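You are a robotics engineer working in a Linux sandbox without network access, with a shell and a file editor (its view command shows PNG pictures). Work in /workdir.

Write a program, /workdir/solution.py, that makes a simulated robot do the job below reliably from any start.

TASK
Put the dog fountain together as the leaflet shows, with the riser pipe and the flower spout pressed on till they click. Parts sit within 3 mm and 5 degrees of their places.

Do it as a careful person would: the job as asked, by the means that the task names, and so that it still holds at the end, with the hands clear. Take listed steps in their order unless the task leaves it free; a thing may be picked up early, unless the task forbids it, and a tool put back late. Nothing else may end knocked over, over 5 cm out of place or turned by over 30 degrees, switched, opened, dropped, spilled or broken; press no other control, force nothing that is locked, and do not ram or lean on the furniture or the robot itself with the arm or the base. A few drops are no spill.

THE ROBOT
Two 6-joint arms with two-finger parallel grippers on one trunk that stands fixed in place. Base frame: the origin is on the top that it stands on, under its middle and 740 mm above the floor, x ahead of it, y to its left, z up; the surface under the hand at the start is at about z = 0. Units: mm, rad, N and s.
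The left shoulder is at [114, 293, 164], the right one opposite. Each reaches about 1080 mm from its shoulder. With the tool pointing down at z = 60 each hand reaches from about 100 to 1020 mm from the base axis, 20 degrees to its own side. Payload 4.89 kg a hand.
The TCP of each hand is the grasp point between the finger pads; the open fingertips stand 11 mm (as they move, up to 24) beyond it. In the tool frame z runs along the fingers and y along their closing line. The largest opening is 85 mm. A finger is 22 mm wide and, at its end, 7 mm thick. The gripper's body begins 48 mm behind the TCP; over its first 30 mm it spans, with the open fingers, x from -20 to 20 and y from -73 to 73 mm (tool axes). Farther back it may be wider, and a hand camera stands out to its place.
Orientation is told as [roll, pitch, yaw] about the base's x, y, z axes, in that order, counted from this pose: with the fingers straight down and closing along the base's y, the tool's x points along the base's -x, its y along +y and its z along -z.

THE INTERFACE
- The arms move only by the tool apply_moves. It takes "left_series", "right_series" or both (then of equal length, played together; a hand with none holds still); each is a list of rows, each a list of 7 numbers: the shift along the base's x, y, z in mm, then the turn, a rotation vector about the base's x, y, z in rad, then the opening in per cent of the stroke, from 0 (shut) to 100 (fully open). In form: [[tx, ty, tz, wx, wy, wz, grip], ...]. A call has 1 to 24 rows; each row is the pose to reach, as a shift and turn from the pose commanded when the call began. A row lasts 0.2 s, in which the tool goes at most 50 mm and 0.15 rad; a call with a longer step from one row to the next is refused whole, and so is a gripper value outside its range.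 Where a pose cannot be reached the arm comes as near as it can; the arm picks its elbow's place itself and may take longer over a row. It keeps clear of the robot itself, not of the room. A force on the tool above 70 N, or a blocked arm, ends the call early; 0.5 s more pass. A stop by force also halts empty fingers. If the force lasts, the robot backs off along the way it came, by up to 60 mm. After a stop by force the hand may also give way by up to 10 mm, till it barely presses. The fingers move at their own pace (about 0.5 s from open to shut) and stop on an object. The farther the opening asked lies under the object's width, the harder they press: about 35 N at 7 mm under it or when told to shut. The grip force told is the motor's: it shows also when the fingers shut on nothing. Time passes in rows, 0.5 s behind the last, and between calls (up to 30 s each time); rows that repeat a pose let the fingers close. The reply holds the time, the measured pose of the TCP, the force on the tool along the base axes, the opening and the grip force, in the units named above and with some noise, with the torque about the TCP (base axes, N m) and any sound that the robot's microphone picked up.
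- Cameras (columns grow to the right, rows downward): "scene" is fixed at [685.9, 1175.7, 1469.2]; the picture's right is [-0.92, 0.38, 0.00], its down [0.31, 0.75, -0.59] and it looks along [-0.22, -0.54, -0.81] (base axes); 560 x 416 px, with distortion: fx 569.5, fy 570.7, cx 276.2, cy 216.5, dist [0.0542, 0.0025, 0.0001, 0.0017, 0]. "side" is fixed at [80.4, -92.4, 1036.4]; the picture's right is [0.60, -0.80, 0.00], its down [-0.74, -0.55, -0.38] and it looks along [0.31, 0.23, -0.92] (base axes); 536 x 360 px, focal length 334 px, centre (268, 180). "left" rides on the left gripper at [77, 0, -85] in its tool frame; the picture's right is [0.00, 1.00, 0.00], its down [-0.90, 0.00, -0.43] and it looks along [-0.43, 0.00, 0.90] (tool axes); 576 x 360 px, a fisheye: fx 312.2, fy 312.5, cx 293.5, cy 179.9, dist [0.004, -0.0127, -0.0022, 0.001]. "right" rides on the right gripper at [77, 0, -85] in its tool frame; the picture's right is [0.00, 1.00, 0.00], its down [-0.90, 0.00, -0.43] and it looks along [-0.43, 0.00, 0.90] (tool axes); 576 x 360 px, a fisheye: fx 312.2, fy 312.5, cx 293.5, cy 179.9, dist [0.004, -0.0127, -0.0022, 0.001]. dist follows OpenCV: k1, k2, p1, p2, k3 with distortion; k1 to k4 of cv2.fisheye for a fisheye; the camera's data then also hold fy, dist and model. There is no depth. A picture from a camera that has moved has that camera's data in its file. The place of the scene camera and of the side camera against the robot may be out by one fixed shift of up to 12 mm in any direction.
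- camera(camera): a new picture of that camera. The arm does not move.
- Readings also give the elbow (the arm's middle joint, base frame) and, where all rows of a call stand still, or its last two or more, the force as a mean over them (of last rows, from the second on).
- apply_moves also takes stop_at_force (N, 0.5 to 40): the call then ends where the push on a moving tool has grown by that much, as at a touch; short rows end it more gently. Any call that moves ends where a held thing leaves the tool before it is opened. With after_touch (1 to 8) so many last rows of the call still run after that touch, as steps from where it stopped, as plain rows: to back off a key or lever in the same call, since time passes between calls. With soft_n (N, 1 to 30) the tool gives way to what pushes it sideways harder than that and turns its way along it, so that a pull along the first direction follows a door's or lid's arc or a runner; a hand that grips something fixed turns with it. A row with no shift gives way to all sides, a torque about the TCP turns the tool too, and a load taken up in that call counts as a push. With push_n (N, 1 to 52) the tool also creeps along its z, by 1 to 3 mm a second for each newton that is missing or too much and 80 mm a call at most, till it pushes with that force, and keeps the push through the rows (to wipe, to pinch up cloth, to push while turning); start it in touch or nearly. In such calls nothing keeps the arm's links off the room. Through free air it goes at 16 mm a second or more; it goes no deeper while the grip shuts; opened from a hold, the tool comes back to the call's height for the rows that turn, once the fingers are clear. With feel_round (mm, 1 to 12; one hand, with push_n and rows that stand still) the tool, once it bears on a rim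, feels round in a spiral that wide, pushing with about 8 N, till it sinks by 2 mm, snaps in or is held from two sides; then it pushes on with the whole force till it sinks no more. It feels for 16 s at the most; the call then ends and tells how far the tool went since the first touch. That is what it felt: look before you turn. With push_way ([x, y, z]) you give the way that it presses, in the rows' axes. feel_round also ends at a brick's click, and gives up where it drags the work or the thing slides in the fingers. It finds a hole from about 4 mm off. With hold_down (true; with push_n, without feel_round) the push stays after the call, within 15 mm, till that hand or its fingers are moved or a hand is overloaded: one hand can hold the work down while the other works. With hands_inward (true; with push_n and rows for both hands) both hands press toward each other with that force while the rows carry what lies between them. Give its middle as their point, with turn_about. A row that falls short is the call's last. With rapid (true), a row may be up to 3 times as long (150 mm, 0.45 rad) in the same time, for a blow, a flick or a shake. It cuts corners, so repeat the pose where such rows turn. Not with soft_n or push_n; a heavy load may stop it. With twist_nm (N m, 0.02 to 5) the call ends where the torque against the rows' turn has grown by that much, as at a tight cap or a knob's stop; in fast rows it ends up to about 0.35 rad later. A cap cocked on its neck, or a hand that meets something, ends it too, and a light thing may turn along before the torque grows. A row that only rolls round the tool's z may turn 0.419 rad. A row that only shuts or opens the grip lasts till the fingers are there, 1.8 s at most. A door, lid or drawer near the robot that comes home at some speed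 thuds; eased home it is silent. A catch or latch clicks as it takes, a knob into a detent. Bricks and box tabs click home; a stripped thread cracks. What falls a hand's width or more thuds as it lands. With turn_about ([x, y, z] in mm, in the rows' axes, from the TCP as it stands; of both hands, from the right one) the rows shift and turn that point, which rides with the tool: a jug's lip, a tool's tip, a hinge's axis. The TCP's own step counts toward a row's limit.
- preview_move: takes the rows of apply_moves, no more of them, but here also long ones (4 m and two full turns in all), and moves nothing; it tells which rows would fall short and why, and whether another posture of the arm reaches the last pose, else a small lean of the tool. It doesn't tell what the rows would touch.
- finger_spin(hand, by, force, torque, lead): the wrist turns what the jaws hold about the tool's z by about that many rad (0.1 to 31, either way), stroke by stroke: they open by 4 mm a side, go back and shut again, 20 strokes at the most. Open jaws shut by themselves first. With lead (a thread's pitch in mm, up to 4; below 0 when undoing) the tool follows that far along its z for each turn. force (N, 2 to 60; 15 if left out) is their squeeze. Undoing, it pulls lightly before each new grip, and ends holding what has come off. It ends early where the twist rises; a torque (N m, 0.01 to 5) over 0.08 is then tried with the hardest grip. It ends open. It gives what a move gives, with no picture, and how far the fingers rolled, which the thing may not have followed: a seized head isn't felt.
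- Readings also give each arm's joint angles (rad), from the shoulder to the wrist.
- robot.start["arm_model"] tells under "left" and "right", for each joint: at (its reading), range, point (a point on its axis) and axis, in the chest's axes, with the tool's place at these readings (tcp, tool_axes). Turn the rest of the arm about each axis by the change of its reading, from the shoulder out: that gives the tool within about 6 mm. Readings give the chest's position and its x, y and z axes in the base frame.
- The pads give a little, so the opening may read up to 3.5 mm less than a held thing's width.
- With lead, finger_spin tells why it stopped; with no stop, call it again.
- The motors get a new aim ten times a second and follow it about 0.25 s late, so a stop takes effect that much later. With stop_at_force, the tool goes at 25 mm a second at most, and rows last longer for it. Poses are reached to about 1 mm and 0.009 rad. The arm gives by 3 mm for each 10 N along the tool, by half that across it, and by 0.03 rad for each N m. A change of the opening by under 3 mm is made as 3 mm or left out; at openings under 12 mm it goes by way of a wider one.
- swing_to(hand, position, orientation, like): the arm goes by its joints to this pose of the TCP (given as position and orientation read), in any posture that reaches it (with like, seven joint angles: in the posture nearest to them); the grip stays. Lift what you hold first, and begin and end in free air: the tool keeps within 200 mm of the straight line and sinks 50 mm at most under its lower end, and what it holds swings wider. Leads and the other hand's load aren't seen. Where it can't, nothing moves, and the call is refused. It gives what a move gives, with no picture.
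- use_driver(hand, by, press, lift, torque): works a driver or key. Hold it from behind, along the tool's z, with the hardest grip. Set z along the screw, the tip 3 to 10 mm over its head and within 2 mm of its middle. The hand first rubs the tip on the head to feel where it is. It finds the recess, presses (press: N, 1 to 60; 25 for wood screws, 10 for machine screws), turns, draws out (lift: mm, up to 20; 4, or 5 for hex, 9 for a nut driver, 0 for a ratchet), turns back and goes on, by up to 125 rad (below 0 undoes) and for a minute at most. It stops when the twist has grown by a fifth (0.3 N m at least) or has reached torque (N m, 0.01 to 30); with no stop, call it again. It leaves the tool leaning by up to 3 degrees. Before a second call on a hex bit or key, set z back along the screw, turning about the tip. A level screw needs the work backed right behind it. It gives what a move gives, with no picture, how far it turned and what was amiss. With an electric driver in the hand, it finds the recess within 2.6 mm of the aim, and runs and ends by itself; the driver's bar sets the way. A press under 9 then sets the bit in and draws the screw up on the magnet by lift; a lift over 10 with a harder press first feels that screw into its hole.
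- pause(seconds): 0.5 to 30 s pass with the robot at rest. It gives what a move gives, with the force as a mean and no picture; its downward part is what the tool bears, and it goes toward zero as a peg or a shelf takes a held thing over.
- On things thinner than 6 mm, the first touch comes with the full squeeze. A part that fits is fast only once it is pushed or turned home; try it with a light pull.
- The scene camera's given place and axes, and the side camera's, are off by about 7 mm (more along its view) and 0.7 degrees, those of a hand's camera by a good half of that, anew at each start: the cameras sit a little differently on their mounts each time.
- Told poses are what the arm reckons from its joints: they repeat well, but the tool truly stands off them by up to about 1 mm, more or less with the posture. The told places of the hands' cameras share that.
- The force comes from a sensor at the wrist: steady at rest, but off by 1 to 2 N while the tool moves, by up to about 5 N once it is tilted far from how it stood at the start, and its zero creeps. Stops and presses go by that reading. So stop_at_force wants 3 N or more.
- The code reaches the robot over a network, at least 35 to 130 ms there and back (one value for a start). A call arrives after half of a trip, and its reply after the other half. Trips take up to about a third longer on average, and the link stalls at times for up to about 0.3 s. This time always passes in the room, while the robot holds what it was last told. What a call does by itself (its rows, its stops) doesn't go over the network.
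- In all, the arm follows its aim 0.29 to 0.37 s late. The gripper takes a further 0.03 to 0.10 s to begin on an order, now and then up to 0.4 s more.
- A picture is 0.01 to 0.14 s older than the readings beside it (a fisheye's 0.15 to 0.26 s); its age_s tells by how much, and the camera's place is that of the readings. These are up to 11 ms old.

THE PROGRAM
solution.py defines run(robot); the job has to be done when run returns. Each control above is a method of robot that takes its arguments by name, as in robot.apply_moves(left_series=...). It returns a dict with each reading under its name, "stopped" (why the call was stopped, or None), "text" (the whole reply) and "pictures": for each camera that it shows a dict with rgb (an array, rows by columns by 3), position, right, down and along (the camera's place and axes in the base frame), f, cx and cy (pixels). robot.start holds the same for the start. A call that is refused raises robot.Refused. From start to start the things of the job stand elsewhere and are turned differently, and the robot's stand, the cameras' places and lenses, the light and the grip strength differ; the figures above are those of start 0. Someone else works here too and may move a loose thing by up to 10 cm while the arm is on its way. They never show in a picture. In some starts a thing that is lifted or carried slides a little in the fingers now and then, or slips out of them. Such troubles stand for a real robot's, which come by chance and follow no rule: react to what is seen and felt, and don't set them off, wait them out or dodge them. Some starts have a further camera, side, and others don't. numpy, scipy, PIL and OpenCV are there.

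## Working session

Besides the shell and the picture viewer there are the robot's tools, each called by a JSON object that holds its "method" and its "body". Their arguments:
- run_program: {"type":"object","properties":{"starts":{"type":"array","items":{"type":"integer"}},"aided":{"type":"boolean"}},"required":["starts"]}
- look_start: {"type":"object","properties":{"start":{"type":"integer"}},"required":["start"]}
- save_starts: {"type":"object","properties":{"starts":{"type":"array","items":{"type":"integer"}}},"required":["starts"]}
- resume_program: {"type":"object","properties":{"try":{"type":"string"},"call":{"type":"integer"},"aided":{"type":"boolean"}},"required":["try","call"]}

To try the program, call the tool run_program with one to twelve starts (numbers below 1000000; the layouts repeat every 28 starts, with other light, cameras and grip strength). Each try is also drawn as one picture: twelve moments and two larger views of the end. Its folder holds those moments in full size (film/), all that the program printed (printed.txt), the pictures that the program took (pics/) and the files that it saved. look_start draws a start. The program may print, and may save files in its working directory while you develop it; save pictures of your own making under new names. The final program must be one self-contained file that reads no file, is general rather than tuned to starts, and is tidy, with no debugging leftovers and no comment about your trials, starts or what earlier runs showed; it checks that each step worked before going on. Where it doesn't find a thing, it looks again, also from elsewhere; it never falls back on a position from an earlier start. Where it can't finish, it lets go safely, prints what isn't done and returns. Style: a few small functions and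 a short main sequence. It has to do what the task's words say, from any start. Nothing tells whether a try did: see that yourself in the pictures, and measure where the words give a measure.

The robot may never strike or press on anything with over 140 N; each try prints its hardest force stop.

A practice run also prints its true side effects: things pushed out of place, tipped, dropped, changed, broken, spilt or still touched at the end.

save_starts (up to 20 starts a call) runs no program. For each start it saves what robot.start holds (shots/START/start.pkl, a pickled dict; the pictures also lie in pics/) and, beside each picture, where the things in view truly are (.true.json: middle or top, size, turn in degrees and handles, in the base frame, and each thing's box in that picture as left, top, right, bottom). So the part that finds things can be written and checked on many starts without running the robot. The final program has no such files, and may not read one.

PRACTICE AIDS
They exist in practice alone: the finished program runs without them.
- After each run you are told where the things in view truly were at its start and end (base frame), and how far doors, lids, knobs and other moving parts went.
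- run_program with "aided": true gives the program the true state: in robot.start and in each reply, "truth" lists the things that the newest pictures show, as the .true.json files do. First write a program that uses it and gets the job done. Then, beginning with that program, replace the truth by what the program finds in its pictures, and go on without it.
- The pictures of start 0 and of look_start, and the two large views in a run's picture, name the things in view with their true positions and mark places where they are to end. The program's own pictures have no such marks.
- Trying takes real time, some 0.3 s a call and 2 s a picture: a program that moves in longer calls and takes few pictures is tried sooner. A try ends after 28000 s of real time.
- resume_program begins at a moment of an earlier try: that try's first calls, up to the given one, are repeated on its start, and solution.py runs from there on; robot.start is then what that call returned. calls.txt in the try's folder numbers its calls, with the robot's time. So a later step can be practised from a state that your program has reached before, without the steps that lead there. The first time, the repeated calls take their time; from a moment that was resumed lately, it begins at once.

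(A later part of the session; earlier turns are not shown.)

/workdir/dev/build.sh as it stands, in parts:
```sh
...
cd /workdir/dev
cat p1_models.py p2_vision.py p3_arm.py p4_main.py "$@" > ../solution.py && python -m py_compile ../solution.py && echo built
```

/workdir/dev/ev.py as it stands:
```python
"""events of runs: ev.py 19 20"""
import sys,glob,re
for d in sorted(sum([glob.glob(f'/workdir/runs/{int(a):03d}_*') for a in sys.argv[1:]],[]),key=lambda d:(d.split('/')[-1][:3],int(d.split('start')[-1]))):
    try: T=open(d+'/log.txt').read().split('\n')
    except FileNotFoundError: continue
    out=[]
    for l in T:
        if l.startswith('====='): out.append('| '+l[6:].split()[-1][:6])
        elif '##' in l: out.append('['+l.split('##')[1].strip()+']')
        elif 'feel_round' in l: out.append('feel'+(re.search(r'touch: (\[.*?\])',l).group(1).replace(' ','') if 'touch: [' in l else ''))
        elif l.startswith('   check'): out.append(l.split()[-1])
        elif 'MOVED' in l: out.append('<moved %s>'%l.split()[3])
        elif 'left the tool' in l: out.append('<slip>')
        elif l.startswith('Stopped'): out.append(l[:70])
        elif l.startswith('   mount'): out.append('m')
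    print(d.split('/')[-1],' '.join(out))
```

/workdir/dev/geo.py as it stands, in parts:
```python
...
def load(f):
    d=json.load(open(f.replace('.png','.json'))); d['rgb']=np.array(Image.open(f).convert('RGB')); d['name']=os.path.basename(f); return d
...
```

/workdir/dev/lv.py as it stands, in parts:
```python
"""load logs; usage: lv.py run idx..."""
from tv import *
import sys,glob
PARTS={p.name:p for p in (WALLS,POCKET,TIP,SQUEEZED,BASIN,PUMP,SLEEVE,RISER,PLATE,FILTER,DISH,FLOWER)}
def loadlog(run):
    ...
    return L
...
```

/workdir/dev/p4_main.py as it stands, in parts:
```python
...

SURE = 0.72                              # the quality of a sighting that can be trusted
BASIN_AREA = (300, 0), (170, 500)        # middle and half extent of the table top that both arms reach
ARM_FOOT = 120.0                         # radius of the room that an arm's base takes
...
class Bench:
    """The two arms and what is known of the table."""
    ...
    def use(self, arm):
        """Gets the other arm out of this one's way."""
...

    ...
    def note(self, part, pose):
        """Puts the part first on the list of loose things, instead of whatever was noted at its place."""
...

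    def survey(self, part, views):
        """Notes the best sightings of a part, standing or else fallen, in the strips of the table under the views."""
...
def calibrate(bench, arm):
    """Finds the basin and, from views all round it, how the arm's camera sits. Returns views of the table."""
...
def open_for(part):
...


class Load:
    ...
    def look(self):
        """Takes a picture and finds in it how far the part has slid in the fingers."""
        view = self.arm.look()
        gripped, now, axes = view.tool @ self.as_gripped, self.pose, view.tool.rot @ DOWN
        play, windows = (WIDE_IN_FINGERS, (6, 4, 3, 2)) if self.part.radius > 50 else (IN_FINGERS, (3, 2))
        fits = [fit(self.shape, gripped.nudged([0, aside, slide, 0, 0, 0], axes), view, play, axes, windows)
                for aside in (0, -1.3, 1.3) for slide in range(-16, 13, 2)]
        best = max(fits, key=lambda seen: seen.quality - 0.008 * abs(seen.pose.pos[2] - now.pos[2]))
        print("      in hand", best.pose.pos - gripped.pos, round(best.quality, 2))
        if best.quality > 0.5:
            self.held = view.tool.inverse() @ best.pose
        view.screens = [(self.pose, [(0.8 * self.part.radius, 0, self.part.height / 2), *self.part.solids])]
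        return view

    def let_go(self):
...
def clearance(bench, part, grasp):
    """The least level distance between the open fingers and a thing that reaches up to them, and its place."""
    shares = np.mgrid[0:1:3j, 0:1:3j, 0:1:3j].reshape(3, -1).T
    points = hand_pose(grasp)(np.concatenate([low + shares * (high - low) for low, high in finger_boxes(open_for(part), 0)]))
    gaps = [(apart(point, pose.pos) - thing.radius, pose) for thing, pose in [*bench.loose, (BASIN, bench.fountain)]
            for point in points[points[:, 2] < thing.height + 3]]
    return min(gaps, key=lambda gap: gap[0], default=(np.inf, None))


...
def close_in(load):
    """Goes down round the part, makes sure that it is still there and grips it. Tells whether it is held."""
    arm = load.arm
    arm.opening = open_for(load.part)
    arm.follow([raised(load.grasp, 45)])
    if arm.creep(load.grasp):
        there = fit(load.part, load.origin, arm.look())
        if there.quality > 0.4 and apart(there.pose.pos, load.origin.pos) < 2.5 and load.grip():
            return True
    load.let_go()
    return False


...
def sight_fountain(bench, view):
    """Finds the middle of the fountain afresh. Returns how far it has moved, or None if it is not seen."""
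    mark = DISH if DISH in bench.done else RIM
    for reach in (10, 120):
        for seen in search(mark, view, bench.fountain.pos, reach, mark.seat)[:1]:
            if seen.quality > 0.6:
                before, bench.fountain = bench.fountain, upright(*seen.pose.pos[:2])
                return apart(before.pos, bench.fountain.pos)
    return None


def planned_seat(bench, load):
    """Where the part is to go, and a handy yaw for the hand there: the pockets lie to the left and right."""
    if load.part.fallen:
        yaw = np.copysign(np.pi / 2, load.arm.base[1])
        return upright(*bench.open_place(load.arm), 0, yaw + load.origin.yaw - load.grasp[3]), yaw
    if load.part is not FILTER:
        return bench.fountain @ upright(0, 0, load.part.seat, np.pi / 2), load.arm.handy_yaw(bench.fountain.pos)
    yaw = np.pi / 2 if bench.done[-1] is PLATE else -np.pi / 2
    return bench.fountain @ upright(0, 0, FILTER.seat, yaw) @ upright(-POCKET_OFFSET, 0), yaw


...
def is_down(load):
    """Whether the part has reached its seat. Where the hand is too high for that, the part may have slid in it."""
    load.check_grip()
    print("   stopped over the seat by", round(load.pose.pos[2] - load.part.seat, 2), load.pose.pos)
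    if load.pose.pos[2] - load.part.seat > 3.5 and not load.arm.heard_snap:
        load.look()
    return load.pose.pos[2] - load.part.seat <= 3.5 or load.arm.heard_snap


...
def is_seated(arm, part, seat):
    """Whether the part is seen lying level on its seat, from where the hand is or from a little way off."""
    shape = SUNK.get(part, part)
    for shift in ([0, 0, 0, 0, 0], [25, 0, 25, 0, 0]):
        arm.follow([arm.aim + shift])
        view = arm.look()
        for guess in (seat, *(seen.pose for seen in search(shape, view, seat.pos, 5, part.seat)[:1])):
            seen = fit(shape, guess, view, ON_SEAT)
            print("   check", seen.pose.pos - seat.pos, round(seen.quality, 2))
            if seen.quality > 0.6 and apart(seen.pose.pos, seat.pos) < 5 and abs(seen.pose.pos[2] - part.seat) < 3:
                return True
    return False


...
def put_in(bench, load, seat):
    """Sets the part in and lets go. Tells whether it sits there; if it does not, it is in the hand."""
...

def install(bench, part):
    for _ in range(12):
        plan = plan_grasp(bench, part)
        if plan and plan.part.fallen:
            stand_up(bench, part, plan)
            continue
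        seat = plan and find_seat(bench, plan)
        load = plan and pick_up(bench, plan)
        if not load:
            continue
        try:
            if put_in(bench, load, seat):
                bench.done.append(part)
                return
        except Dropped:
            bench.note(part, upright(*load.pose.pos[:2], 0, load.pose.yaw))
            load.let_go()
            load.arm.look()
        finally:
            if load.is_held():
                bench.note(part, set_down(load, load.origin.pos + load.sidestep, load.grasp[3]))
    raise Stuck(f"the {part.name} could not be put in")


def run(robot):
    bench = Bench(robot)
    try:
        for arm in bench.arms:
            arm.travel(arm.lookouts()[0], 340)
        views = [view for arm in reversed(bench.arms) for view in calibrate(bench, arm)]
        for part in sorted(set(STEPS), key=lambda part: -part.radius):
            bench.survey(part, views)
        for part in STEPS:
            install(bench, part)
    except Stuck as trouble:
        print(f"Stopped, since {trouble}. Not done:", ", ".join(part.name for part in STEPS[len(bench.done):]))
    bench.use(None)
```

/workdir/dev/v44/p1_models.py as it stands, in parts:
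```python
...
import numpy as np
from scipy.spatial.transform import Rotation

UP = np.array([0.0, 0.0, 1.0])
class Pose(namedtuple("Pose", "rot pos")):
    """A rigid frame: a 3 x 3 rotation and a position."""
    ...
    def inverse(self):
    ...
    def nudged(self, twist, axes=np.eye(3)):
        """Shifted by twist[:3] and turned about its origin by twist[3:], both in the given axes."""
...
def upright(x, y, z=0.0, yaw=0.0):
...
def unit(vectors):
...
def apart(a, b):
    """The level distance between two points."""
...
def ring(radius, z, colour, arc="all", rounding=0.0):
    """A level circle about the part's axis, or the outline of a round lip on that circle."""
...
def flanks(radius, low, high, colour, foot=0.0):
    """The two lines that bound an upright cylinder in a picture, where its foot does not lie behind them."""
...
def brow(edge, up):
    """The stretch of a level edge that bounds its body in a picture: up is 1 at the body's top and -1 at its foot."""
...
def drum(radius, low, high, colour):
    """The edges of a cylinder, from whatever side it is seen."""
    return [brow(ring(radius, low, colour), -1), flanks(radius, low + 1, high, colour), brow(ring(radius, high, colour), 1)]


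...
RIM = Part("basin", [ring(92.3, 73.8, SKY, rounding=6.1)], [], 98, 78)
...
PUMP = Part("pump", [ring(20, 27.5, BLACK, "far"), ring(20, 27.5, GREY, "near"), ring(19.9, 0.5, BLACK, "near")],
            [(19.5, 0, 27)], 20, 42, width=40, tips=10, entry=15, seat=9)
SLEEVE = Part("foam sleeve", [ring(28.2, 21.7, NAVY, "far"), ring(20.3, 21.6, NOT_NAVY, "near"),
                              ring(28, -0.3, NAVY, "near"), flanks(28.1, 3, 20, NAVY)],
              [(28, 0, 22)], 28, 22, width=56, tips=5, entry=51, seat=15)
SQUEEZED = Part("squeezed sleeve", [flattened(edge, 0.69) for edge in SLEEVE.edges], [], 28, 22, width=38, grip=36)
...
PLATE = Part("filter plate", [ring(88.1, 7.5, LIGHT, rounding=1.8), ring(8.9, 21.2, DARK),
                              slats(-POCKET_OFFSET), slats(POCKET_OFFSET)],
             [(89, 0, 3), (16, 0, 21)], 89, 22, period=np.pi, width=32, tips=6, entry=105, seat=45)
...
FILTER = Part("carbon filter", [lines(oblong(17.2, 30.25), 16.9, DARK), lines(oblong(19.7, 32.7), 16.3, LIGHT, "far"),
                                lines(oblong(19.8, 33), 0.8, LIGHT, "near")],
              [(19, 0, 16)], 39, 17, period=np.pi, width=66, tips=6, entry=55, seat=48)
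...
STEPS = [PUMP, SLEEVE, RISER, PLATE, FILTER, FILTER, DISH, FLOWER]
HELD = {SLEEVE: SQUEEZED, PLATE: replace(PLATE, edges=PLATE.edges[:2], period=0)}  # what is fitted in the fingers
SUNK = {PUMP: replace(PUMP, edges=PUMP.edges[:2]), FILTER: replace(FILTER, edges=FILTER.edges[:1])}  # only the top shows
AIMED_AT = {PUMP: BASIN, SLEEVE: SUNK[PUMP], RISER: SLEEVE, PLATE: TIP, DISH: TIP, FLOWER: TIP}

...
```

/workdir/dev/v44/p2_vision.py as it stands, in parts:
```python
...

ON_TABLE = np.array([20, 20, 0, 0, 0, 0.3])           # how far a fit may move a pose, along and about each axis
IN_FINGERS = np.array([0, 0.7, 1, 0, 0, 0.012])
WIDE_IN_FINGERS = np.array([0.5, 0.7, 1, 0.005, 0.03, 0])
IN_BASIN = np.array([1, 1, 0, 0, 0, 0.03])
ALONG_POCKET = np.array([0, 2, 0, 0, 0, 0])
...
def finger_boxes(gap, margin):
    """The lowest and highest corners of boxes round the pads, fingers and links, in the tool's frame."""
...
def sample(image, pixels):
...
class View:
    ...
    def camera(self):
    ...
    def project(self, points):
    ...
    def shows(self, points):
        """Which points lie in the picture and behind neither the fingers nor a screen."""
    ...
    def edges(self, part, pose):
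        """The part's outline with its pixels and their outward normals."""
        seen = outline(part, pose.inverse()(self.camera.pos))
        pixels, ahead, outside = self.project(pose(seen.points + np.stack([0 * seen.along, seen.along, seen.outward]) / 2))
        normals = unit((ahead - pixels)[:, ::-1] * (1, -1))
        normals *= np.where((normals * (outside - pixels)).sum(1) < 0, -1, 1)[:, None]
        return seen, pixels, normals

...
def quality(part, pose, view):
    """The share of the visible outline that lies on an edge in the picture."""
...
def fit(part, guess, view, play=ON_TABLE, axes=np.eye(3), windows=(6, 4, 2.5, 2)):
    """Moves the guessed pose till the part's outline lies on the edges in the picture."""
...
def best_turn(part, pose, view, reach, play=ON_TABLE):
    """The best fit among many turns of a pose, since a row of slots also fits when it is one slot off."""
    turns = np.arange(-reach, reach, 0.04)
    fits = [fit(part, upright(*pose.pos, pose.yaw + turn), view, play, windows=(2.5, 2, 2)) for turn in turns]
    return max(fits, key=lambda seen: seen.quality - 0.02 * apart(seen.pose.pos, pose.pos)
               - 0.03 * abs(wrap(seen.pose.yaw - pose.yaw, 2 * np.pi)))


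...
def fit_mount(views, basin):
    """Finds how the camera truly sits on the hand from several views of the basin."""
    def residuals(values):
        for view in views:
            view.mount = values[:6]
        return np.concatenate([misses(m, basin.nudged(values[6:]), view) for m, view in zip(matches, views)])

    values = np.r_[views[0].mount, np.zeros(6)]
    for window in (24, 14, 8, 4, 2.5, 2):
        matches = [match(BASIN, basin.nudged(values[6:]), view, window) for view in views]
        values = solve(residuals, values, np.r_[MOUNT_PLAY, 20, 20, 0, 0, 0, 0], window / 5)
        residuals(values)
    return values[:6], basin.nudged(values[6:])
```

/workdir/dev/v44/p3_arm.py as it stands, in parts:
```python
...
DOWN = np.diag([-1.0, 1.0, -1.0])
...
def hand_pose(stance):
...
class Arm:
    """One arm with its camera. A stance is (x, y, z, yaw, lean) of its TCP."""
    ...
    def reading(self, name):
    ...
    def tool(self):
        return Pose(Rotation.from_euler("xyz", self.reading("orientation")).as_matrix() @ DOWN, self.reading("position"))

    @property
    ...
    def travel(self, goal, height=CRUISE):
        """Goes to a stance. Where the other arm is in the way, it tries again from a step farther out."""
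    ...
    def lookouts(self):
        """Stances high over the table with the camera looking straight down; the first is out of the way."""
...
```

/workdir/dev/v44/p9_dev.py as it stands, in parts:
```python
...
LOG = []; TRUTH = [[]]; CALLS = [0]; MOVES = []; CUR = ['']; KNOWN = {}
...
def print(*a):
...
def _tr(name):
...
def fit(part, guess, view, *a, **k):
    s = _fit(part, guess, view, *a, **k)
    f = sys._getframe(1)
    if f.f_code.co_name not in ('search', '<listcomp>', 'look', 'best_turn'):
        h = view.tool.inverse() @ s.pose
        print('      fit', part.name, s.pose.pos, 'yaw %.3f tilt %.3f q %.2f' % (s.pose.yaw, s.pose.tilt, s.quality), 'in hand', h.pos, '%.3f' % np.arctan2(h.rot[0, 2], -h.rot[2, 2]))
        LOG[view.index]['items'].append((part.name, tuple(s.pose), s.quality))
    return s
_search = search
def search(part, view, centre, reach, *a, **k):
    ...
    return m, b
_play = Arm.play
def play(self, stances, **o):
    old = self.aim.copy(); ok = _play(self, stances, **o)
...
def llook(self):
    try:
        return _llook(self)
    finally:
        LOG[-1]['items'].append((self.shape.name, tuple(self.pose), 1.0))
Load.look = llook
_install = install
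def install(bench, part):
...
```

```bash
cd /workdir/dev; python - <<'E'
def sub(f, pairs):
    s=open(f).read()
    for a,b in pairs:
        assert s.count(a)==1,(f,a,s.count(a))
        s=s.replace(a,b)
    open(f,'w').write(s)
sub('p1_models.py',[("from scipy.spatial.transform import Rotation\n","from scipy.ndimage import uniform_filter1d\nfrom scipy.spatial.transform import Rotation\n")])
sub('p2_vision.py',[
("IN_BASIN = np.array(","TURNING = np.array([0, 0, 0, 0, 0, 0.03])\nIN_BASIN = np.array("),
("fits = [fit(part, upright(*pose.pos, pose.yaw + turn), view, play, windows=(2.5, 2, 2)) for turn in turns]",
 "fits = [fit(part, pose.nudged([0, 0, 0, 0, 0, turn]), view, play, windows=(2.5, 2, 2)) for turn in turns]"),
("    return values[:6], basin.nudged(values[6:])\n",'''    return values[:6], basin.nudged(values[6:])


def fit_paws(views, basin):
    """Finds how the basin is turned from the eight paw prints on its wall, which lie midway between its axes."""
    angles = np.radians(np.arange(360))
    outward = np.c_[np.cos(angles), np.sin(angles), 0 * angles]
    wall, wave = basin.pos + 94 * outward + 39 * UP, 0j
    for view in views:
        if quality(RIM, basin, view) > SURE:
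            weight = np.maximum((unit(view.camera.pos - wall) * outward).sum(1) - 0.15, 0) * view.shows(wall)
            red = sample(view.image, view.project(wall))[:, 0]
            wave -= (weight * (red - uniform_filter1d(red, 45, mode="wrap")) * np.exp(8j * angles)).sum()
    return upright(*basin.pos, np.angle(wave) / 8)
'''),
("ON_TABLE = np.array([20, 20, 0, 0, 0, 0.3])           # how far a fit may move a pose, along and about each axis",
 "SURE = 0.72                                  # the quality of a sighting that can be trusted\nON_TABLE = np.array([20, 20, 0, 0, 0, 0.3])  # how far a fit may move a pose, along and about each axis"),
])
sub('p4_main.py',[
("SURE = 0.72                              # the quality of a sighting that can be trusted\n",""),
('''        print("      in hand", best.pose.pos - gripped.pos, round(best.quality, 2))
        if best.quality > 0.5:
            self.held = view.tool.inverse() @ best.pose
''','''        if best.quality > 0.5:
            pose = best_turn(PLATE, best.pose, view, 0.2, TURNING).pose if self.part is PLATE else best.pose
            self.held = view.tool.inverse() @ pose
'''),
('''"""Takes a picture and finds in it how far the part has slid in the fingers."""''','''"""Takes a picture and finds in it how far the part has slid and turned in the fingers."""'''),
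("before, bench.fountain = bench.fountain, upright(*seen.pose.pos[:2])","before, bench.fountain = bench.fountain, upright(*seen.pose.pos[:2], 0, bench.fountain.yaw)"),
('''    print("   stopped over the seat by", round(load.pose.pos[2] - load.part.seat, 2), load.pose.pos)
''',''),
('''            print("   check", seen.pose.pos - seat.pos, round(seen.quality, 2))
''',''),
('''            load.let_go()
            load.arm.look()
''','''            load.let_go()
'''),
('''def run(robot):
    bench = Bench(robot)
    try:
        for arm in bench.arms:
            arm.travel(arm.lookouts()[0], 340)
        views = [view for arm in reversed(bench.arms) for view in calibrate(bench, arm)]
        for part in sorted(set(STEPS), key=lambda part: -part.radius):
            bench.survey(part, views)
        for part in STEPS:
            install(bench, part)
    except Stuck as trouble:
        print(f"Stopped, since {trouble}. Not done:", ", ".join(part.name for part in STEPS[len(bench.done):]))
    bench.use(None)
''','''def take_stock(bench):
    """Calibrates both cameras, and notes how the basin stands and where the parts lie."""
    for arm in bench.arms:
        arm.travel(arm.lookouts()[0], 340)
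    views = [view for arm in reversed(bench.arms) for view in calibrate(bench, arm)]
    bench.fountain = fit_paws(views, bench.fountain)
    for part in sorted(dict.fromkeys(STEPS), key=lambda part: -part.radius):
        bench.survey(part, views)


def run(robot):
    bench = Bench(robot)
    try:
        take_stock(bench)
        for part in STEPS:
            install(bench, part)
    except (Stuck, robot.Refused) as trouble:
        print(f"Stopped: {trouble}. Not done:", ", ".join(part.name for part in STEPS[len(bench.done):]))
    bench.use(None)
'''),
])
sub('p9_dev.py',[
("_play = Arm.play\n","""_fit_paws = fit_paws
def fit_paws(views, basin):
    b = _fit_paws(views, basin)
    print('   paws %.1f' % (np.degrees(b.yaw) - 90), [round(float(quality(RIM, basin, v)), 2) for v in views], _tr('basin'))
    return b
_play = Arm.play
"""),
("        LOG[view.index]['items'].append((part.name, tuple(s.pose), s.quality))\n","        LOG[view.index]['items'].append((part.name, tuple(s.pose), s.quality))\n        if f.f_code.co_name == 'is_seated': print('   check', round(s.quality, 2))\n"),
("        LOG[-1]['items'].append((self.shape.name, tuple(self.pose), 1.0))\n","        LOG[-1]['items'].append((self.shape.name, tuple(self.pose), 1.0))\n        print('      in hand', self.held.pos - self.as_gripped.pos, 'yaw %.1f' % np.degrees(self.pose.yaw))\n"),
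])
s=open('ev.py').read().replace("        elif l.startswith('   mount')","        elif l.startswith('   paws'): out.append('paws'+l.split()[1])\n        elif l.startswith('   mount')"); open('ev.py','w').write(s)
E
./build.sh && python -m pyflakes ../solution.py; python -c "print(__import__('numpy').angle(0j-0j), __import__('numpy').angle(0j))"; grep -n "print" ../solution.py; awk 'length>120' ../solution.py | wc -l;  awk 'length>120 {print FILENAME": "FNR": "length}' p1_models.py p2_vision.py p3_arm.py p4_main.py
```

```text
built
0.0 0.0
470:    """Finds how the basin is turned from the eight paw prints on its wall, which lie midway between its axes."""
1148:        print(f"Stopped: {trouble}. Not done:", ", ".join(part.name for part in STEPS[len(bench.done):]))
5
p1_models.py: 143: 124
p1_models.py: 231: 121
p2_vision.py: 106: 123
p3_arm.py: 43: 121
p4_main.py: 210: 125
python3.13: No module named pyflakes
```

```bash
cd /workdir/dev; python - <<'E'
def sub(f, pairs):
    s=open(f).read()
    for a,b in pairs:
        assert s.count(a)==1,(f,a,s.count(a))
        s=s.replace(a,b)
    open(f,'w').write(s)
sub('p1_models.py',[
("    return [brow(ring(radius, low, colour), -1), flanks(radius, low + 1, high, colour), brow(ring(radius, high, colour), 1)]",
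 "    return [brow(ring(radius, low, colour), -1), flanks(radius, low + 1, high, colour),\n            brow(ring(radius, high, colour), 1)]"),
("HELD = {SLEEVE: SQUEEZED, PLATE: replace(PLATE, edges=PLATE.edges[:2], period=0)}  # what is fitted in the fingers\nSUNK = {PUMP: replace(PUMP, edges=PUMP.edges[:2]), FILTER: replace(FILTER, edges=FILTER.edges[:1])}  # only the top shows\n",
 "\n# What shows of a part in the fingers, what shows of it on its seat, and what marks that seat.\nHELD = {SLEEVE: SQUEEZED, PLATE: replace(PLATE, edges=PLATE.edges[:2], period=0)}\nSUNK = {PUMP: replace(PUMP, edges=PUMP.edges[:2]), FILTER: replace(FILTER, edges=FILTER.edges[:1])}\n"),
])
sub('p2_vision.py',[
("        pixels, ahead, outside = self.project(pose(seen.points + np.stack([0 * seen.along, seen.along, seen.outward]) / 2))\n",
 "        steps = np.stack([0 * seen.along, seen.along, seen.outward]) / 2\n        pixels, ahead, outside = self.project(pose(seen.points + steps))\n"),
])
sub('p3_arm.py',[
("""        return Pose(Rotation.from_euler("xyz", self.reading("orientation")).as_matrix() @ DOWN, self.reading("position"))
""","""        turn = Rotation.from_euler("xyz", self.reading("orientation"))
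        return Pose(turn.as_matrix() @ DOWN, self.reading("position"))
"""),
])
sub('p4_main.py',[
("    points = hand_pose(grasp)(np.concatenate([low + shares * (high - low) for low, high in finger_boxes(open_for(part), 0)]))\n",
 "    boxes = finger_boxes(open_for(part), 0)\n    points = hand_pose(grasp)(np.concatenate([low + shares * (high - low) for low, high in boxes]))\n"),
('''def install(bench, part):
    for _ in range(12):
''','''def install(bench, part):
    """Fetches a part and puts it in, beginning anew where it has moved, slipped out or does not sit right."""
    for _ in range(12):
'''),
('''            if put_in(bench, load, seat):
                bench.done.append(part)
                return
        except Dropped:
            bench.note(part, upright(*load.pose.pos[:2], 0, load.pose.yaw))
            load.let_go()
''','''            if put_in(bench, load, seat):
                return
        except Dropped:
            below = upright(*load.pose.pos[:2], 0, load.pose.yaw)
            load.let_go()
            if apart(below.pos, seat.pos) < 10 and not part.snaps and is_seated(load.arm, part, seat):
                return
            bench.note(part, below)
'''),
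('''            install(bench, part)
    except''','''            install(bench, part)
            bench.done.append(part)
    except'''),
('''and a handy yaw for the hand there: the pockets lie to the left and right."""''','''and a handy yaw for the hand there: the pockets lie to the basin's sides."""'''),
])
E
./build.sh; awk 'length>120 {print FILENAME": "FNR": "length}' p1_models.py p2_vision.py p3_arm.py p4_main.py
cat > unused.py <<'E'
import ast,re,builtins
src=open('/workdir/solution.py').read(); t=ast.parse(src)
defs=set()
for n in ast.walk(t):
    if isinstance(n,(ast.FunctionDef,ast.ClassDef)): defs.add(n.name)
    elif isinstance(n,ast.Name) and isinstance(n.ctx,ast.Store): defs.add(n.id)
    elif isinstance(n,ast.alias): defs.add(n.asname or n.name)
    elif isinstance(n,ast.arg): defs.add(n.arg)
    elif isinstance(n,ast.ExceptHandler) and n.name: defs.add(n.name)
    elif isinstance(n,ast.Attribute) and isinstance(n.ctx,ast.Store): defs.add(n.attr)
used={n.id for n in ast.walk(t) if isinstance(n,ast.Name) and isinstance(n.ctx,ast.Load)}
attrs={n.attr for n in ast.walk(t) if isinstance(n,ast.Attribute) and isinstance(n.ctx,ast.Load)}
print('unused',sorted(defs-used-attrs)); print('undefined',sorted(used-defs-set(dir(builtins))))
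E
python unused.py; ./build.sh p9_dev.py
```

```text
built
unused ['_', '__call__', '__init__', '__matmul__', 'run']
undefined []
built
```

{"method": "run_program", "body": {"starts": [71,72,73,74,75,76,77,78,79,80,81,82], "aided": true}}

```text
start 71: the program ran to its end; ended at 360 s after 227 calls; force stops 0; side effects: none; picture: runs/046_start71/film.png
truly, at the start (base frame, mm): fountain basin middle [232.0, 143.0, 39.0], turned -85.0 degrees; cordless pump middle [229.0, 575.0, 21.0], turned -68.0 degrees; foam sleeve middle [327.0, 538.0, 11.0], turned -97.0 degrees; filter plate middle [259.0, 372.0, 11.0], turned -84.0 degrees; carbon filter middle [414.0, 271.0, 9.0], turned 17.0 degrees; carbon filter middle [401.0, 125.0, 9.0], turned -18.0 degrees; drinking dish middle [227.0, -95.0, 11.0], turned -87.0 degrees; riser pipe middle [179.0, -232.0, 33.0], turned 177.0 degrees; flower spout middle [382.0, -191.0, 17.0], turned 167.0 degrees; leaflet middle [610.0, 95.0, 133.0], turned -89.0 degrees; clay flowerpot middle [615.0, 730.0, 44.0], turned 180.0 degrees
truly, at the end (base frame, mm): fountain basin middle [232.0, 143.0, 39.0], turned -85.0 degrees; filter plate middle [231.0, 143.0, 56.0], turned -84.0 degrees; carbon filter middle [236.0, 90.0, 57.0], turned 96.0 degrees; carbon filter middle [226.0, 195.0, 57.0], turned -85.0 degrees; drinking dish middle [231.0, 144.0, 81.0], turned -58.0 degrees; riser pipe middle [231.0, 143.0, 72.0], turned 152.0 degrees; flower spout middle [231.0, 143.0, 112.0], turned -144.0 degrees; clay flowerpot middle [625.0, -410.0, 44.0], turned 180.0 degrees

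start 72: the program ran to its end; ended at 386 s after 230 calls; force stops 0; side effects: none; picture: runs/046_start72/film.png
truly, at the start (base frame, mm): fountain basin middle [300.0, 137.0, 39.0], turned -89.0 degrees; cordless pump middle [194.0, 578.0, 21.0], turned -123.0 degrees; foam sleeve middle [469.0, 428.0, 11.0], turned -97.0 degrees; filter plate middle [295.0, 378.0, 11.0], turned -78.0 degrees; carbon filter middle [463.0, 292.0, 9.0], turned 3.0 degrees; carbon filter middle [476.0, 85.0, 9.0], turned 22.0 degrees; drinking dish middle [252.0, -88.0, 11.0], turned -93.0 degrees; riser pipe middle [320.0, -272.0, 33.0], turned -148.0 degrees; flower spout middle [422.0, -260.0, 17.0], turned -178.0 degrees; leaflet middle [639.0, 213.0, 133.0], turned -84.0 degrees; clay flowerpot middle [675.0, -410.0, 44.0], turned -180.0 degrees
truly, at the end (base frame, mm): fountain basin middle [300.0, 137.0, 39.0], turned -89.0 degrees; cordless pump middle [301.0, 138.0, 30.0], turned 148.0 degrees; foam sleeve middle [300.0, 137.0, 26.0], turned -105.0 degrees; filter plate middle [301.0, 137.0, 56.0], turned -90.0 degrees; carbon filter middle [301.0, 189.0, 57.0], turned -89.0 degrees; carbon filter middle [302.0, 84.0, 57.0], turned 90.0 degrees; drinking dish middle [301.0, 137.0, 81.0], turned -64.0 degrees; riser pipe middle [301.0, 138.0, 72.0], turned -125.0 degrees; flower spout middle [301.0, 138.0, 112.0], turned -150.0 degrees; clay flowerpot middle [675.0, -410.0, 44.0], turned -180.0 degrees; leaflet middle [639.0, 213.0, 133.0], turned -84.0 degrees

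start 73: the program ran to its end; ended at 383 s after 238 calls; force stops 0; side effects: none; picture: runs/046_start73/film.png
truly, at the start (base frame, mm): fountain basin middle [297.0, 137.0, 39.0], turned -94.0 degrees; cordless pump middle [138.0, 548.0, 21.0], turned -56.0 degrees; foam sleeve middle [468.0, 552.0, 11.0], turned -55.0 degrees; filter plate middle [255.0, 374.0, 11.0], turned -76.0 degrees; carbon filter middle [426.0, 339.0, 9.0], turned -14.0 degrees; carbon filter middle [450.0, 72.0, 9.0], turned 6.0 degrees; drinking dish middle [296.0, -95.0, 11.0], turned -93.0 degrees; riser pipe middle [152.0, -213.0, 33.0], turned 163.0 degrees; flower spout middle [357.0, -250.0, 17.0], turned -152.0 degrees; leaflet middle [621.0, 249.0, 133.0], turned -80.0 degrees
truly, at the end (base frame, mm): fountain basin middle [297.0, 137.0, 39.0], turned -94.0 degrees; foam sleeve middle [298.0, 136.0, 26.0], turned -45.0 degrees; filter plate middle [298.0, 135.0, 56.0], turned -89.0 degrees; carbon filter middle [298.0, 187.0, 57.0], turned -89.0 degrees; carbon filter middle [299.0, 83.0, 57.0], turned 91.0 degrees; drinking dish middle [298.0, 136.0, 81.0], turned -65.0 degrees; riser pipe middle [297.0, 136.0, 72.0], turned 144.0 degrees; flower spout middle [297.0, 136.0, 112.0], turned -150.0 degrees; leaflet middle [621.0, 249.0, 133.0], turned -80.0 degrees; clay flowerpot middle [675.0, -410.0, 44.0], turned -180.0 degrees

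start 74: the program ran to its end; ended at 367 s after 230 calls; force stops 0; side effects: none; picture: runs/046_start74/film.png
truly, at the start (base frame, mm): fountain basin middle [257.0, 132.0, 39.0], turned -89.0 degrees; cordless pump middle [186.0, 559.0, 21.0], turned -75.0 degrees; foam sleeve middle [455.0, 527.0, 11.0], turned -119.0 degrees; filter plate middle [291.0, 372.0, 11.0], turned -78.0 degrees; carbon filter middle [422.0, 206.0, 9.0], turned -36.0 degrees; carbon filter middle [369.0, -44.0, 9.0], turned -3.0 degrees; drinking dish middle [205.0, -93.0, 11.0], turned -96.0 degrees; riser pipe middle [134.0, -233.0, 33.0], turned 179.0 degrees; flower spout middle [316.0, -281.0, 17.0], turned -175.0 degrees; leaflet middle [639.0, 39.0, 133.0], turned -98.0 degrees; clay flowerpot middle [665.0, 730.0, 44.0], turned 180.0 degrees; clay flowerpot middle [675.0, -410.0, 44.0], turned 180.0 degrees
truly, at the end (base frame, mm): fountain basin middle [257.0, 132.0, 39.0], turned -89.0 degrees; cordless pump middle [258.0, 132.0, 30.0], turned -157.0 degrees; foam sleeve middle [258.0, 132.0, 26.0], turned -119.0 degrees; filter plate middle [258.0, 133.0, 56.0], turned -89.0 degrees; carbon filter middle [258.0, 185.0, 57.0], turned -88.0 degrees; carbon filter middle [260.0, 81.0, 57.0], turned 91.0 degrees; drinking dish middle [258.0, 133.0, 81.0], turned -68.0 degrees; riser pipe middle [258.0, 132.0, 72.0], turned 139.0 degrees; flower spout middle [258.0, 132.0, 112.0], turned -149.0 degrees; clay flowerpot middle [675.0, -410.0, 44.0], turned 180.0 degrees

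start 75: the program ran to its end; ended at 399 s after 240 calls; force stops 0; side effects: none; picture: runs/046_start75/film.png
truly, at the start (base frame, mm): fountain basin middle [293.0, 145.0, 39.0], turned -88.0 degrees; cordless pump middle [201.0, 570.0, 21.0], turned -77.0 degrees; foam sleeve middle [298.0, 584.0, 11.0], turned -72.0 degrees; filter plate middle [288.0, 381.0, 11.0], turned -83.0 degrees; carbon filter middle [448.0, 275.0, 9.0], turned 3.0 degrees; carbon filter middle [460.0, 26.0, 9.0], turned 31.0 degrees; drinking dish middle [282.0, -79.0, 11.0], turned -91.0 degrees; riser pipe middle [188.0, -219.0, 33.0], turned 155.0 degrees; flower spout middle [331.0, -286.0, 17.0], turned -147.0 degrees; leaflet middle [631.0, 235.0, 133.0], turned -94.0 degrees; clay flowerpot middle [665.0, 730.0, 44.0], turned -180.0 degrees
truly, at the end (base frame, mm): fountain basin middle [293.0, 145.0, 39.0], turned -88.0 degrees; cordless pump middle [293.0, 145.0, 30.0], turned -148.0 degrees; foam sleeve middle [293.0, 145.0, 26.0], turned -78.0 degrees; filter plate middle [294.0, 145.0, 56.0], turned -90.0 degrees; carbon filter middle [293.0, 197.0, 57.0], turned -90.0 degrees; carbon filter middle [294.0, 93.0, 57.0], turned 90.0 degrees; drinking dish middle [293.0, 145.0, 81.0], turned -63.0 degrees; riser pipe middle [293.0, 145.0, 72.0], turned 139.0 degrees; flower spout middle [293.0, 145.0, 112.0], turned -90.0 degrees; leaflet middle [631.0, 235.0, 133.0], turned -94.0 degrees; clay flowerpot middle [675.0, -410.0, 44.0], turned -180.0 degrees

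start 76: the program ran to its end; ended at 397 s after 251 calls; force stops 0; side effects: none; picture: runs/046_start76/film.png
truly, at the start (base frame, mm): fountain basin middle [296.0, 102.0, 39.0], turned -89.0 degrees; cordless pump middle [277.0, 527.0, 21.0], turned -106.0 degrees; foam sleeve middle [467.0, 491.0, 11.0], turned -86.0 degrees; filter plate middle [261.0, 347.0, 11.0], turned -89.0 degrees; carbon filter middle [405.0, 263.0, 9.0], turned 5.0 degrees; carbon filter middle [457.0, 45.0, 9.0], turned 40.0 degrees; drinking dish middle [210.0, -130.0, 11.0], turned -79.0 degrees; riser pipe middle [159.0, -294.0, 33.0], turned 159.0 degrees; flower spout middle [480.0, -218.0, 17.0], turned 144.0 degrees; leaflet middle [630.0, 91.0, 133.0], turned -89.0 degrees; clay flowerpot middle [665.0, 680.0, 44.0], turned 180.0 degrees
truly, at the end (base frame, mm): fountain basin middle [296.0, 102.0, 39.0], turned -89.0 degrees; cordless pump middle [297.0, 102.0, 30.0], turned -174.0 degrees; foam sleeve middle [297.0, 102.0, 26.0], turned -82.0 degrees; filter plate middle [297.0, 101.0, 56.0], turned -90.0 degrees; carbon filter middle [298.0, 154.0, 57.0], turned -90.0 degrees; carbon filter middle [297.0, 49.0, 57.0], turned 90.0 degrees; drinking dish middle [297.0, 102.0, 81.0], turned -50.0 degrees; riser pipe middle [297.0, 102.0, 72.0], turned 136.0 degrees; flower spout middle [297.0, 102.0, 112.0], turned 150.0 degrees; clay flowerpot middle [675.0, -460.0, 44.0], turned 180.0 degrees

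start 77: the program ran to its end; ended at 369 s after 225 calls; force stops 0; side effects: none; picture: runs/046_start77/film.png
truly, at the start (base frame, mm): fountain basin middle [279.0, 138.0, 39.0], turned -88.0 degrees; cordless pump middle [264.0, 584.0, 21.0], turned -75.0 degrees; foam sleeve middle [427.0, 502.0, 11.0], turned -89.0 degrees; filter plate middle [273.0, 388.0, 11.0], turned -83.0 degrees; carbon filter middle [436.0, 291.0, 9.0], turned 29.0 degrees; carbon filter middle [433.0, 154.0, 9.0], turned 2.0 degrees; drinking dish middle [298.0, -89.0, 11.0], turned -92.0 degrees; riser pipe middle [353.0, -243.0, 33.0], turned -151.0 degrees; flower spout middle [456.0, -202.0, 17.0], turned 150.0 degrees; leaflet middle [627.0, 281.0, 133.0], turned -77.0 degrees
truly, at the end (base frame, mm): fountain basin middle [279.0, 138.0, 39.0], turned -88.0 degrees; cordless pump middle [280.0, 137.0, 30.0], turned -142.0 degrees; foam sleeve middle [279.0, 137.0, 26.0], turned -91.0 degrees; filter plate middle [280.0, 138.0, 56.0], turned -88.0 degrees; carbon filter middle [278.0, 190.0, 57.0], turned -88.0 degrees; carbon filter middle [282.0, 85.0, 57.0], turned 92.0 degrees; drinking dish middle [280.0, 138.0, 81.0], turned -64.0 degrees; riser pipe middle [280.0, 137.0, 72.0], turned -130.0 degrees; flower spout middle [280.0, 137.0, 112.0], turned -148.0 degrees; leaflet middle [627.0, 281.0, 133.0], turned -77.0 degrees; clay flowerpot middle [675.0, -410.0, 44.0], turned -180.0 degrees

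start 78: the program ran to its end; ended at 481 s after 273 calls; force stops 0; side effects: none; picture: runs/046_start78/film.png
truly, at the start (base frame, mm): fountain basin middle [248.0, 140.0, 39.0], turned -98.0 degrees; cordless pump middle [282.0, 563.0, 21.0], turned -82.0 degrees; foam sleeve middle [483.0, 491.0, 11.0], turned -121.0 degrees; filter plate middle [295.0, 385.0, 11.0], turned -70.0 degrees; carbon filter middle [506.0, 154.0, 9.0], turned 35.0 degrees; carbon filter middle [469.0, 52.0, 9.0], turned 20.0 degrees; drinking dish middle [287.0, -91.0, 11.0], turned -93.0 degrees; riser pipe middle [286.0, -248.0, 33.0], turned 142.0 degrees; flower spout middle [431.0, -270.0, 17.0], turned 148.0 degrees; leaflet middle [662.0, 236.0, 133.0], turned -90.0 degrees; clay flowerpot middle [665.0, 730.0, 44.0], turned -180.0 degrees
truly, at the end (base frame, mm): fountain basin middle [248.0, 140.0, 39.0], turned -98.0 degrees; foam sleeve middle [248.0, 139.0, 26.0], turned -125.0 degrees; filter plate middle [249.0, 139.0, 56.0], turned -90.0 degrees; carbon filter middle [249.0, 87.0, 57.0], turned 91.0 degrees; carbon filter middle [249.0, 191.0, 57.0], turned -90.0 degrees; drinking dish middle [249.0, 140.0, 81.0], turned -65.0 degrees; riser pipe middle [248.0, 139.0, 72.0], turned 174.0 degrees; flower spout middle [248.0, 139.0, 112.0], turned 90.0 degrees; clay flowerpot middle [675.0, -410.0, 44.0], turned -180.0 degrees; leaflet middle [662.0, 236.0, 133.0], turned -90.0 degrees

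start 79: the program ran to its end; ended at 400 s after 234 calls; force stops 0; side effects: none; picture: runs/046_start79/film.png
truly, at the start (base frame, mm): fountain basin middle [247.0, 144.0, 39.0], turned -98.0 degrees; cordless pump middle [238.0, 548.0, 21.0], turned -108.0 degrees; foam sleeve middle [335.0, 544.0, 11.0], turned -84.0 degrees; filter plate middle [288.0, 384.0, 11.0], turned -73.0 degrees; carbon filter middle [443.0, 241.0, 9.0], turned 9.0 degrees; carbon filter middle [440.0, -42.0, 9.0], turned -28.0 degrees; drinking dish middle [247.0, -90.0, 11.0], turned -89.0 degrees; riser pipe middle [304.0, -259.0, 33.0], turned 178.0 degrees; flower spout middle [426.0, -273.0, 17.0], turned 179.0 degrees; leaflet middle [595.0, 267.0, 133.0], turned -90.0 degrees; clay flowerpot middle [665.0, 730.0, 44.0], turned 180.0 degrees
truly, at the end (base frame, mm): fountain basin middle [247.0, 144.0, 39.0], turned -98.0 degrees; foam sleeve middle [247.0, 144.0, 26.0], turned -79.0 degrees; filter plate middle [248.0, 144.0, 56.0], turned -99.0 degrees; carbon filter middle [240.0, 92.0, 57.0], turned 81.0 degrees; carbon filter middle [256.0, 196.0, 57.0], turned -98.0 degrees; drinking dish middle [248.0, 145.0, 81.0], turned -61.0 degrees; riser pipe middle [247.0, 145.0, 72.0], turned -153.0 degrees; flower spout middle [247.0, 145.0, 112.0], turned -158.0 degrees; leaflet middle [595.0, 267.0, 133.0], turned -90.0 degrees; clay flowerpot middle [675.0, -410.0, 44.0], turned 180.0 degrees

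start 80: the program ran to its end; ended at 365 s after 233 calls; force stops 0; side effects: none; picture: runs/046_start80/film.png
truly, at the start (base frame, mm): fountain basin middle [252.0, 91.0, 39.0], turned -89.0 degrees; cordless pump middle [249.0, 535.0, 21.0], turned -105.0 degrees; foam sleeve middle [473.0, 418.0, 11.0], turned -121.0 degrees; filter plate middle [294.0, 335.0, 11.0], turned -95.0 degrees; carbon filter middle [432.0, 102.0, 9.0], turned 4.0 degrees; carbon filter middle [390.0, -119.0, 9.0], turned 26.0 degrees; drinking dish middle [190.0, -137.0, 11.0], turned -95.0 degrees; riser pipe middle [155.0, -301.0, 33.0], turned 166.0 degrees; flower spout middle [459.0, -289.0, 17.0], turned 179.0 degrees; leaflet middle [637.0, 39.0, 133.0], turned -99.0 degrees; clay flowerpot middle [665.0, 680.0, 44.0], turned 180.0 degrees; clay flowerpot middle [675.0, -460.0, 44.0], turned 180.0 degrees
truly, at the end (base frame, mm): fountain basin middle [252.0, 91.0, 39.0], turned -89.0 degrees; cordless pump middle [253.0, 91.0, 30.0], turned -173.0 degrees; foam sleeve middle [253.0, 92.0, 26.0], turned -120.0 degrees; filter plate middle [254.0, 91.0, 56.0], turned -90.0 degrees; carbon filter middle [254.0, 39.0, 57.0], turned 91.0 degrees; carbon filter middle [254.0, 143.0, 57.0], turned -91.0 degrees; drinking dish middle [253.0, 91.0, 81.0], turned -67.0 degrees; riser pipe middle [253.0, 91.0, 72.0], turned 143.0 degrees; flower spout middle [253.0, 91.0, 112.0], turned -151.0 degrees; clay flowerpot middle [675.0, -460.0, 44.0], turned 180.0 degrees

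start 81: the program ran to its end; ended at 378 s after 226 calls; force stops 0; side effects: none; picture: runs/046_start81/film.png
truly, at the start (base frame, mm): fountain basin middle [253.0, 150.0, 39.0], turned -92.0 degrees; cordless pump middle [279.0, 534.0, 21.0], turned -88.0 degrees; foam sleeve middle [477.0, 508.0, 11.0], turned -61.0 degrees; filter plate middle [272.0, 377.0, 11.0], turned -78.0 degrees; carbon filter middle [435.0, 181.0, 9.0], turned -36.0 degrees; carbon filter middle [433.0, 5.0, 9.0], turned -19.0 degrees; drinking dish middle [246.0, -81.0, 11.0], turned -97.0 degrees; riser pipe middle [217.0, -225.0, 33.0], turned -149.0 degrees; flower spout middle [411.0, -259.0, 17.0], turned 161.0 degrees; leaflet middle [614.0, 93.0, 133.0], turned -85.0 degrees; clay flowerpot middle [665.0, 730.0, 44.0], turned 180.0 degrees; clay flowerpot middle [675.0, -410.0, 44.0], turned 180.0 degrees
truly, at the end (base frame, mm): fountain basin middle [253.0, 150.0, 39.0], turned -92.0 degrees; cordless pump middle [253.0, 149.0, 30.0], turned -154.0 degrees; foam sleeve middle [253.0, 149.0, 26.0], turned -64.0 degrees; filter plate middle [253.0, 149.0, 56.0], turned -93.0 degrees; carbon filter middle [251.0, 97.0, 57.0], turned 88.0 degrees; carbon filter middle [256.0, 201.0, 57.0], turned -92.0 degrees; drinking dish middle [254.0, 149.0, 81.0], turned -68.0 degrees; riser pipe middle [253.0, 149.0, 72.0], turned -173.0 degrees; flower spout middle [253.0, 149.0, 112.0], turned -153.0 degrees; clay flowerpot middle [675.0, -410.0, 44.0], turned 180.0 degrees

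start 82: the program ran to its end; ended at 375 s after 240 calls; force stops 0; side effects: none; picture: runs/046_start82/film.png
truly, at the start (base frame, mm): fountain basin middle [262.0, 95.0, 39.0], turned -93.0 degrees; cordless pump middle [245.0, 504.0, 21.0], turned -84.0 degrees; foam sleeve middle [404.0, 516.0, 11.0], turned -95.0 degrees; filter plate middle [260.0, 339.0, 11.0], turned -77.0 degrees; carbon filter middle [410.0, 277.0, 9.0], turned -12.0 degrees; carbon filter middle [431.0, -76.0, 9.0], turned 13.0 degrees; drinking dish middle [286.0, -128.0, 11.0], turned -88.0 degrees; riser pipe middle [151.0, -293.0, 33.0], turned -149.0 degrees; flower spout middle [487.0, -191.0, 17.0], turned 145.0 degrees; leaflet middle [597.0, 203.0, 133.0], turned -87.0 degrees; clay flowerpot middle [665.0, 680.0, 44.0], turned 180.0 degrees
truly, at the end (base frame, mm): fountain basin middle [262.0, 95.0, 39.0], turned -93.0 degrees; foam sleeve middle [262.0, 95.0, 26.0], turned -114.0 degrees; filter plate middle [262.0, 95.0, 56.0], turned -95.0 degrees; carbon filter middle [258.0, 43.0, 57.0], turned 84.0 degrees; carbon filter middle [267.0, 147.0, 57.0], turned -95.0 degrees; drinking dish middle [262.0, 95.0, 81.0], turned -60.0 degrees; riser pipe middle [262.0, 96.0, 72.0], turned -172.0 degrees; flower spout middle [262.0, 96.0, 112.0], turned 146.0 degrees; clay flowerpot middle [675.0, -460.0, 44.0], turned 180.0 degrees; leaflet middle [597.0, 203.0, 133.0], turned -87.0 degrees
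```

```bash
cd /workdir/dev; python ev.py 46; grep -h "paws" ../runs/046_*/log.txt | cut -c1-150; python t14.py 46
```

```text
046_start71 m m paws-84.2 | pump 0.98 | sleeve 1.0 | pipe 0.99 | plate 0.8 | filter 1.0 | filter 1.0 | dish 0.84 | spout 1.0
046_start72 m m paws-90.0 | pump 0.94 | sleeve 1.0 | pipe 0.99 | plate 0.92 | filter 1.0 | filter 0.98 | dish 0.88 | spout 0.99
046_start73 m m paws-90.0 | pump 0.78 | sleeve <slip> 1.0 | pipe 0.98 | plate 0.9 | filter 1.0 | filter 1.0 | dish 0.9 | spout 1.0
046_start74 m m paws-89.1 | pump 0.92 | sleeve 1.0 | pipe 0.97 | plate 0.9 | filter 1.0 | filter 1.0 | dish 0.83 | spout 1.0
046_start75 m m paws-90.0 | pump 0.9 | sleeve 1.0 | pipe 0.99 | plate 0.81 | filter 1.0 | filter 1.0 | dish <slip> [bring_over raised Dropped()] 0.82 | spout 1.0
046_start76 m m paws-90.0 | pump 0.98 | sleeve 0.99 | pipe 0.93 | plate 0.84 | filter [drag] [pick_up failed] 1.0 | filter 1.0 | dish 0.87 | spout 1.0
046_start77 m m paws-87.8 | pump 1.0 | sleeve 1.0 | pipe 1.0 | plate 0.9 | filter feel[-0.9,1.2,-5.9] 1.0 | filter 1.0 | dish 0.85 | spout 1.0
046_start78 m m paws-90.0 | pump 0.98 | sleeve 1.0 | pipe 1.0 | plate 0.9 | filter 1.0 | filter 0.98 | dish 0.91 | spout <slip> [bring_over raised Dropped()] [pick_up failed] [set_down] [set_down] [stand_up] 0.98
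046_start79 m m paws-98.9 | pump 0.96 | sleeve 0.33 0.39 0.49 0.52 [is_seated failed] [nudge] 1.0 | pipe 0.99 | plate 0.92 | filter 1.0 | filter 1.0 | dish 0.93 | spout 1.0
046_start80 m m paws-90.3 | pump 0.98 | sleeve 1.0 | pipe 0.91 | plate 0.9 | filter 1.0 | filter 1.0 | dish 0.82 | spout 1.0
046_start81 m m paws-93.0 | pump 0.96 | sleeve 1.0 | pipe 0.97 | plate 0.88 | filter 1.0 | filter 1.0 | dish 0.91 | spout 1.0
046_start82 m m paws-95.0 | pump 0.92 | sleeve 1.0 | pipe 0.95 | plate 0.92 | filter [pick_up failed] 1.0 | filter 1.0 | dish 0.85 | spout 0.99
   paws -84.2 [0.0, 0.64, 0.75, 0.96] [([232.0, 143.0, 39.0], -85.0, 0, [0.0, 78.0])]
   paws -90.0 [0.0, 0.21, 0.65, 0.8] [([300.0, 137.0, 39.0], -89.0, 0, [0.0, 78.0])]
   paws -90.0 [0.0, 0.57, 0.7, 0.98] [([297.0, 137.0, 39.0], -94.0, 0, [0.0, 78.0])]
   paws -89.1 [0.0, 0.68, 0.75, 0.93] [([257.0, 132.0, 39.0], -89.0, 0, [0.0, 78.0])]
   paws -90.0 [0.0, 0.59, 0.58, 0.91] [([293.0, 145.0, 39.0], -88.0, 0, [0.0, 78.0])]
   paws -90.0 [0.0, 0.55, 0.52, 1.0] [([296.0, 102.0, 39.0], -89.0, 0, [0.0, 78.0])]
   paws -87.8 [0.0, 0.63, 0.75, 0.84] [([279.0, 138.0, 39.0], -88.0, 0, [0.0, 78.0])]
   paws -90.0 [0.0, 0.53, 0.44, 0.88] [([248.0, 140.0, 39.0], -98.0, 0, [0.0, 78.0])]
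   paws -98.9 [0.0, 0.62, 0.77, 0.96] [([247.0, 144.0, 39.0], -98.0, 0, [0.0, 78.0])]
   paws -90.3 [0.0, 0.59, 0.68, 0.9] [([252.0, 91.0, 39.0], -89.0, 0, [0.0, 78.0])]
   paws -93.0 [0.0, 0.6, 0.8, 0.99] [([253.0, 150.0, 39.0], -92.0, 0, [0.0, 78.0])]
   paws -95.0 [0.0, 0.65, 0.7, 0.97] [([262.0, 95.0, 39.0], -93.0, 0, [0.0, 78.0])]
_start71 pump -1,0 sleeve -1,0 riser -1,0 plate -1,0 dish -1,1 flower -1,0 filt 1.1,-1.6 filt 0.3,-0.5
_start72 pump 1,1 sleeve 0,0 riser 1,1 plate 1,0 dish 1,0 flower 1,1 filt 0.0,1.0 filt 1.0,2.0
_start73 pump 0,-1 sleeve 1,-1 riser 0,-1 plate 1,-2 dish 1,-1 flower 0,-1 filt -2.0,1.9 filt 2.0,1.1
_start74 pump 1,0 sleeve 1,0 riser 1,0 plate 1,1 dish 1,1 flower 1,0 filt 1.0,1.9 filt -1.0,2.1
_start75 pump 0,0 sleeve 0,0 riser 0,0 plate 1,0 dish 0,0 flower 0,0 filt 0.0,0.0 filt 0.0,1.0
_start76 pump 1,0 sleeve 1,0 riser 1,0 plate 1,-1 dish 1,0 flower 1,0 filt 0.0,2.0 filt 1.0,1.0
_start77 pump 1,-1 sleeve 0,-1 riser 1,-1 plate 1,0 dish 1,0 flower 1,-1 filt 0.0,0.8 filt 1.1,1.1
_start78 pump 0,-1 sleeve 0,-1 riser 0,-1 plate 1,-1 dish 1,0 flower 0,-1 filt 1.0,1.0 filt -1.0,1.0
_start79 pump 0,1 sleeve 0,0 riser 0,1 plate 1,0 dish 1,1 flower 0,1 filt 0.5,1.2 filt 0.8,0.8
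_start80 pump 1,0 sleeve 1,1 riser 1,0 plate 2,0 dish 1,0 flower 1,0 filt 0.0,2.0 filt 0.0,2.0
_start81 pump 0,-1 sleeve 0,-1 riser 0,-1 plate 0,-1 dish 1,-1 flower 0,-1 filt 1.0,0.8 filt -0.9,0.3
_start82 pump 0,1 sleeve 0,0 riser 0,1 plate 0,0 dish 0,0 flower 0,1 filt 0.2,0.5 filt 0.2,0.4
```

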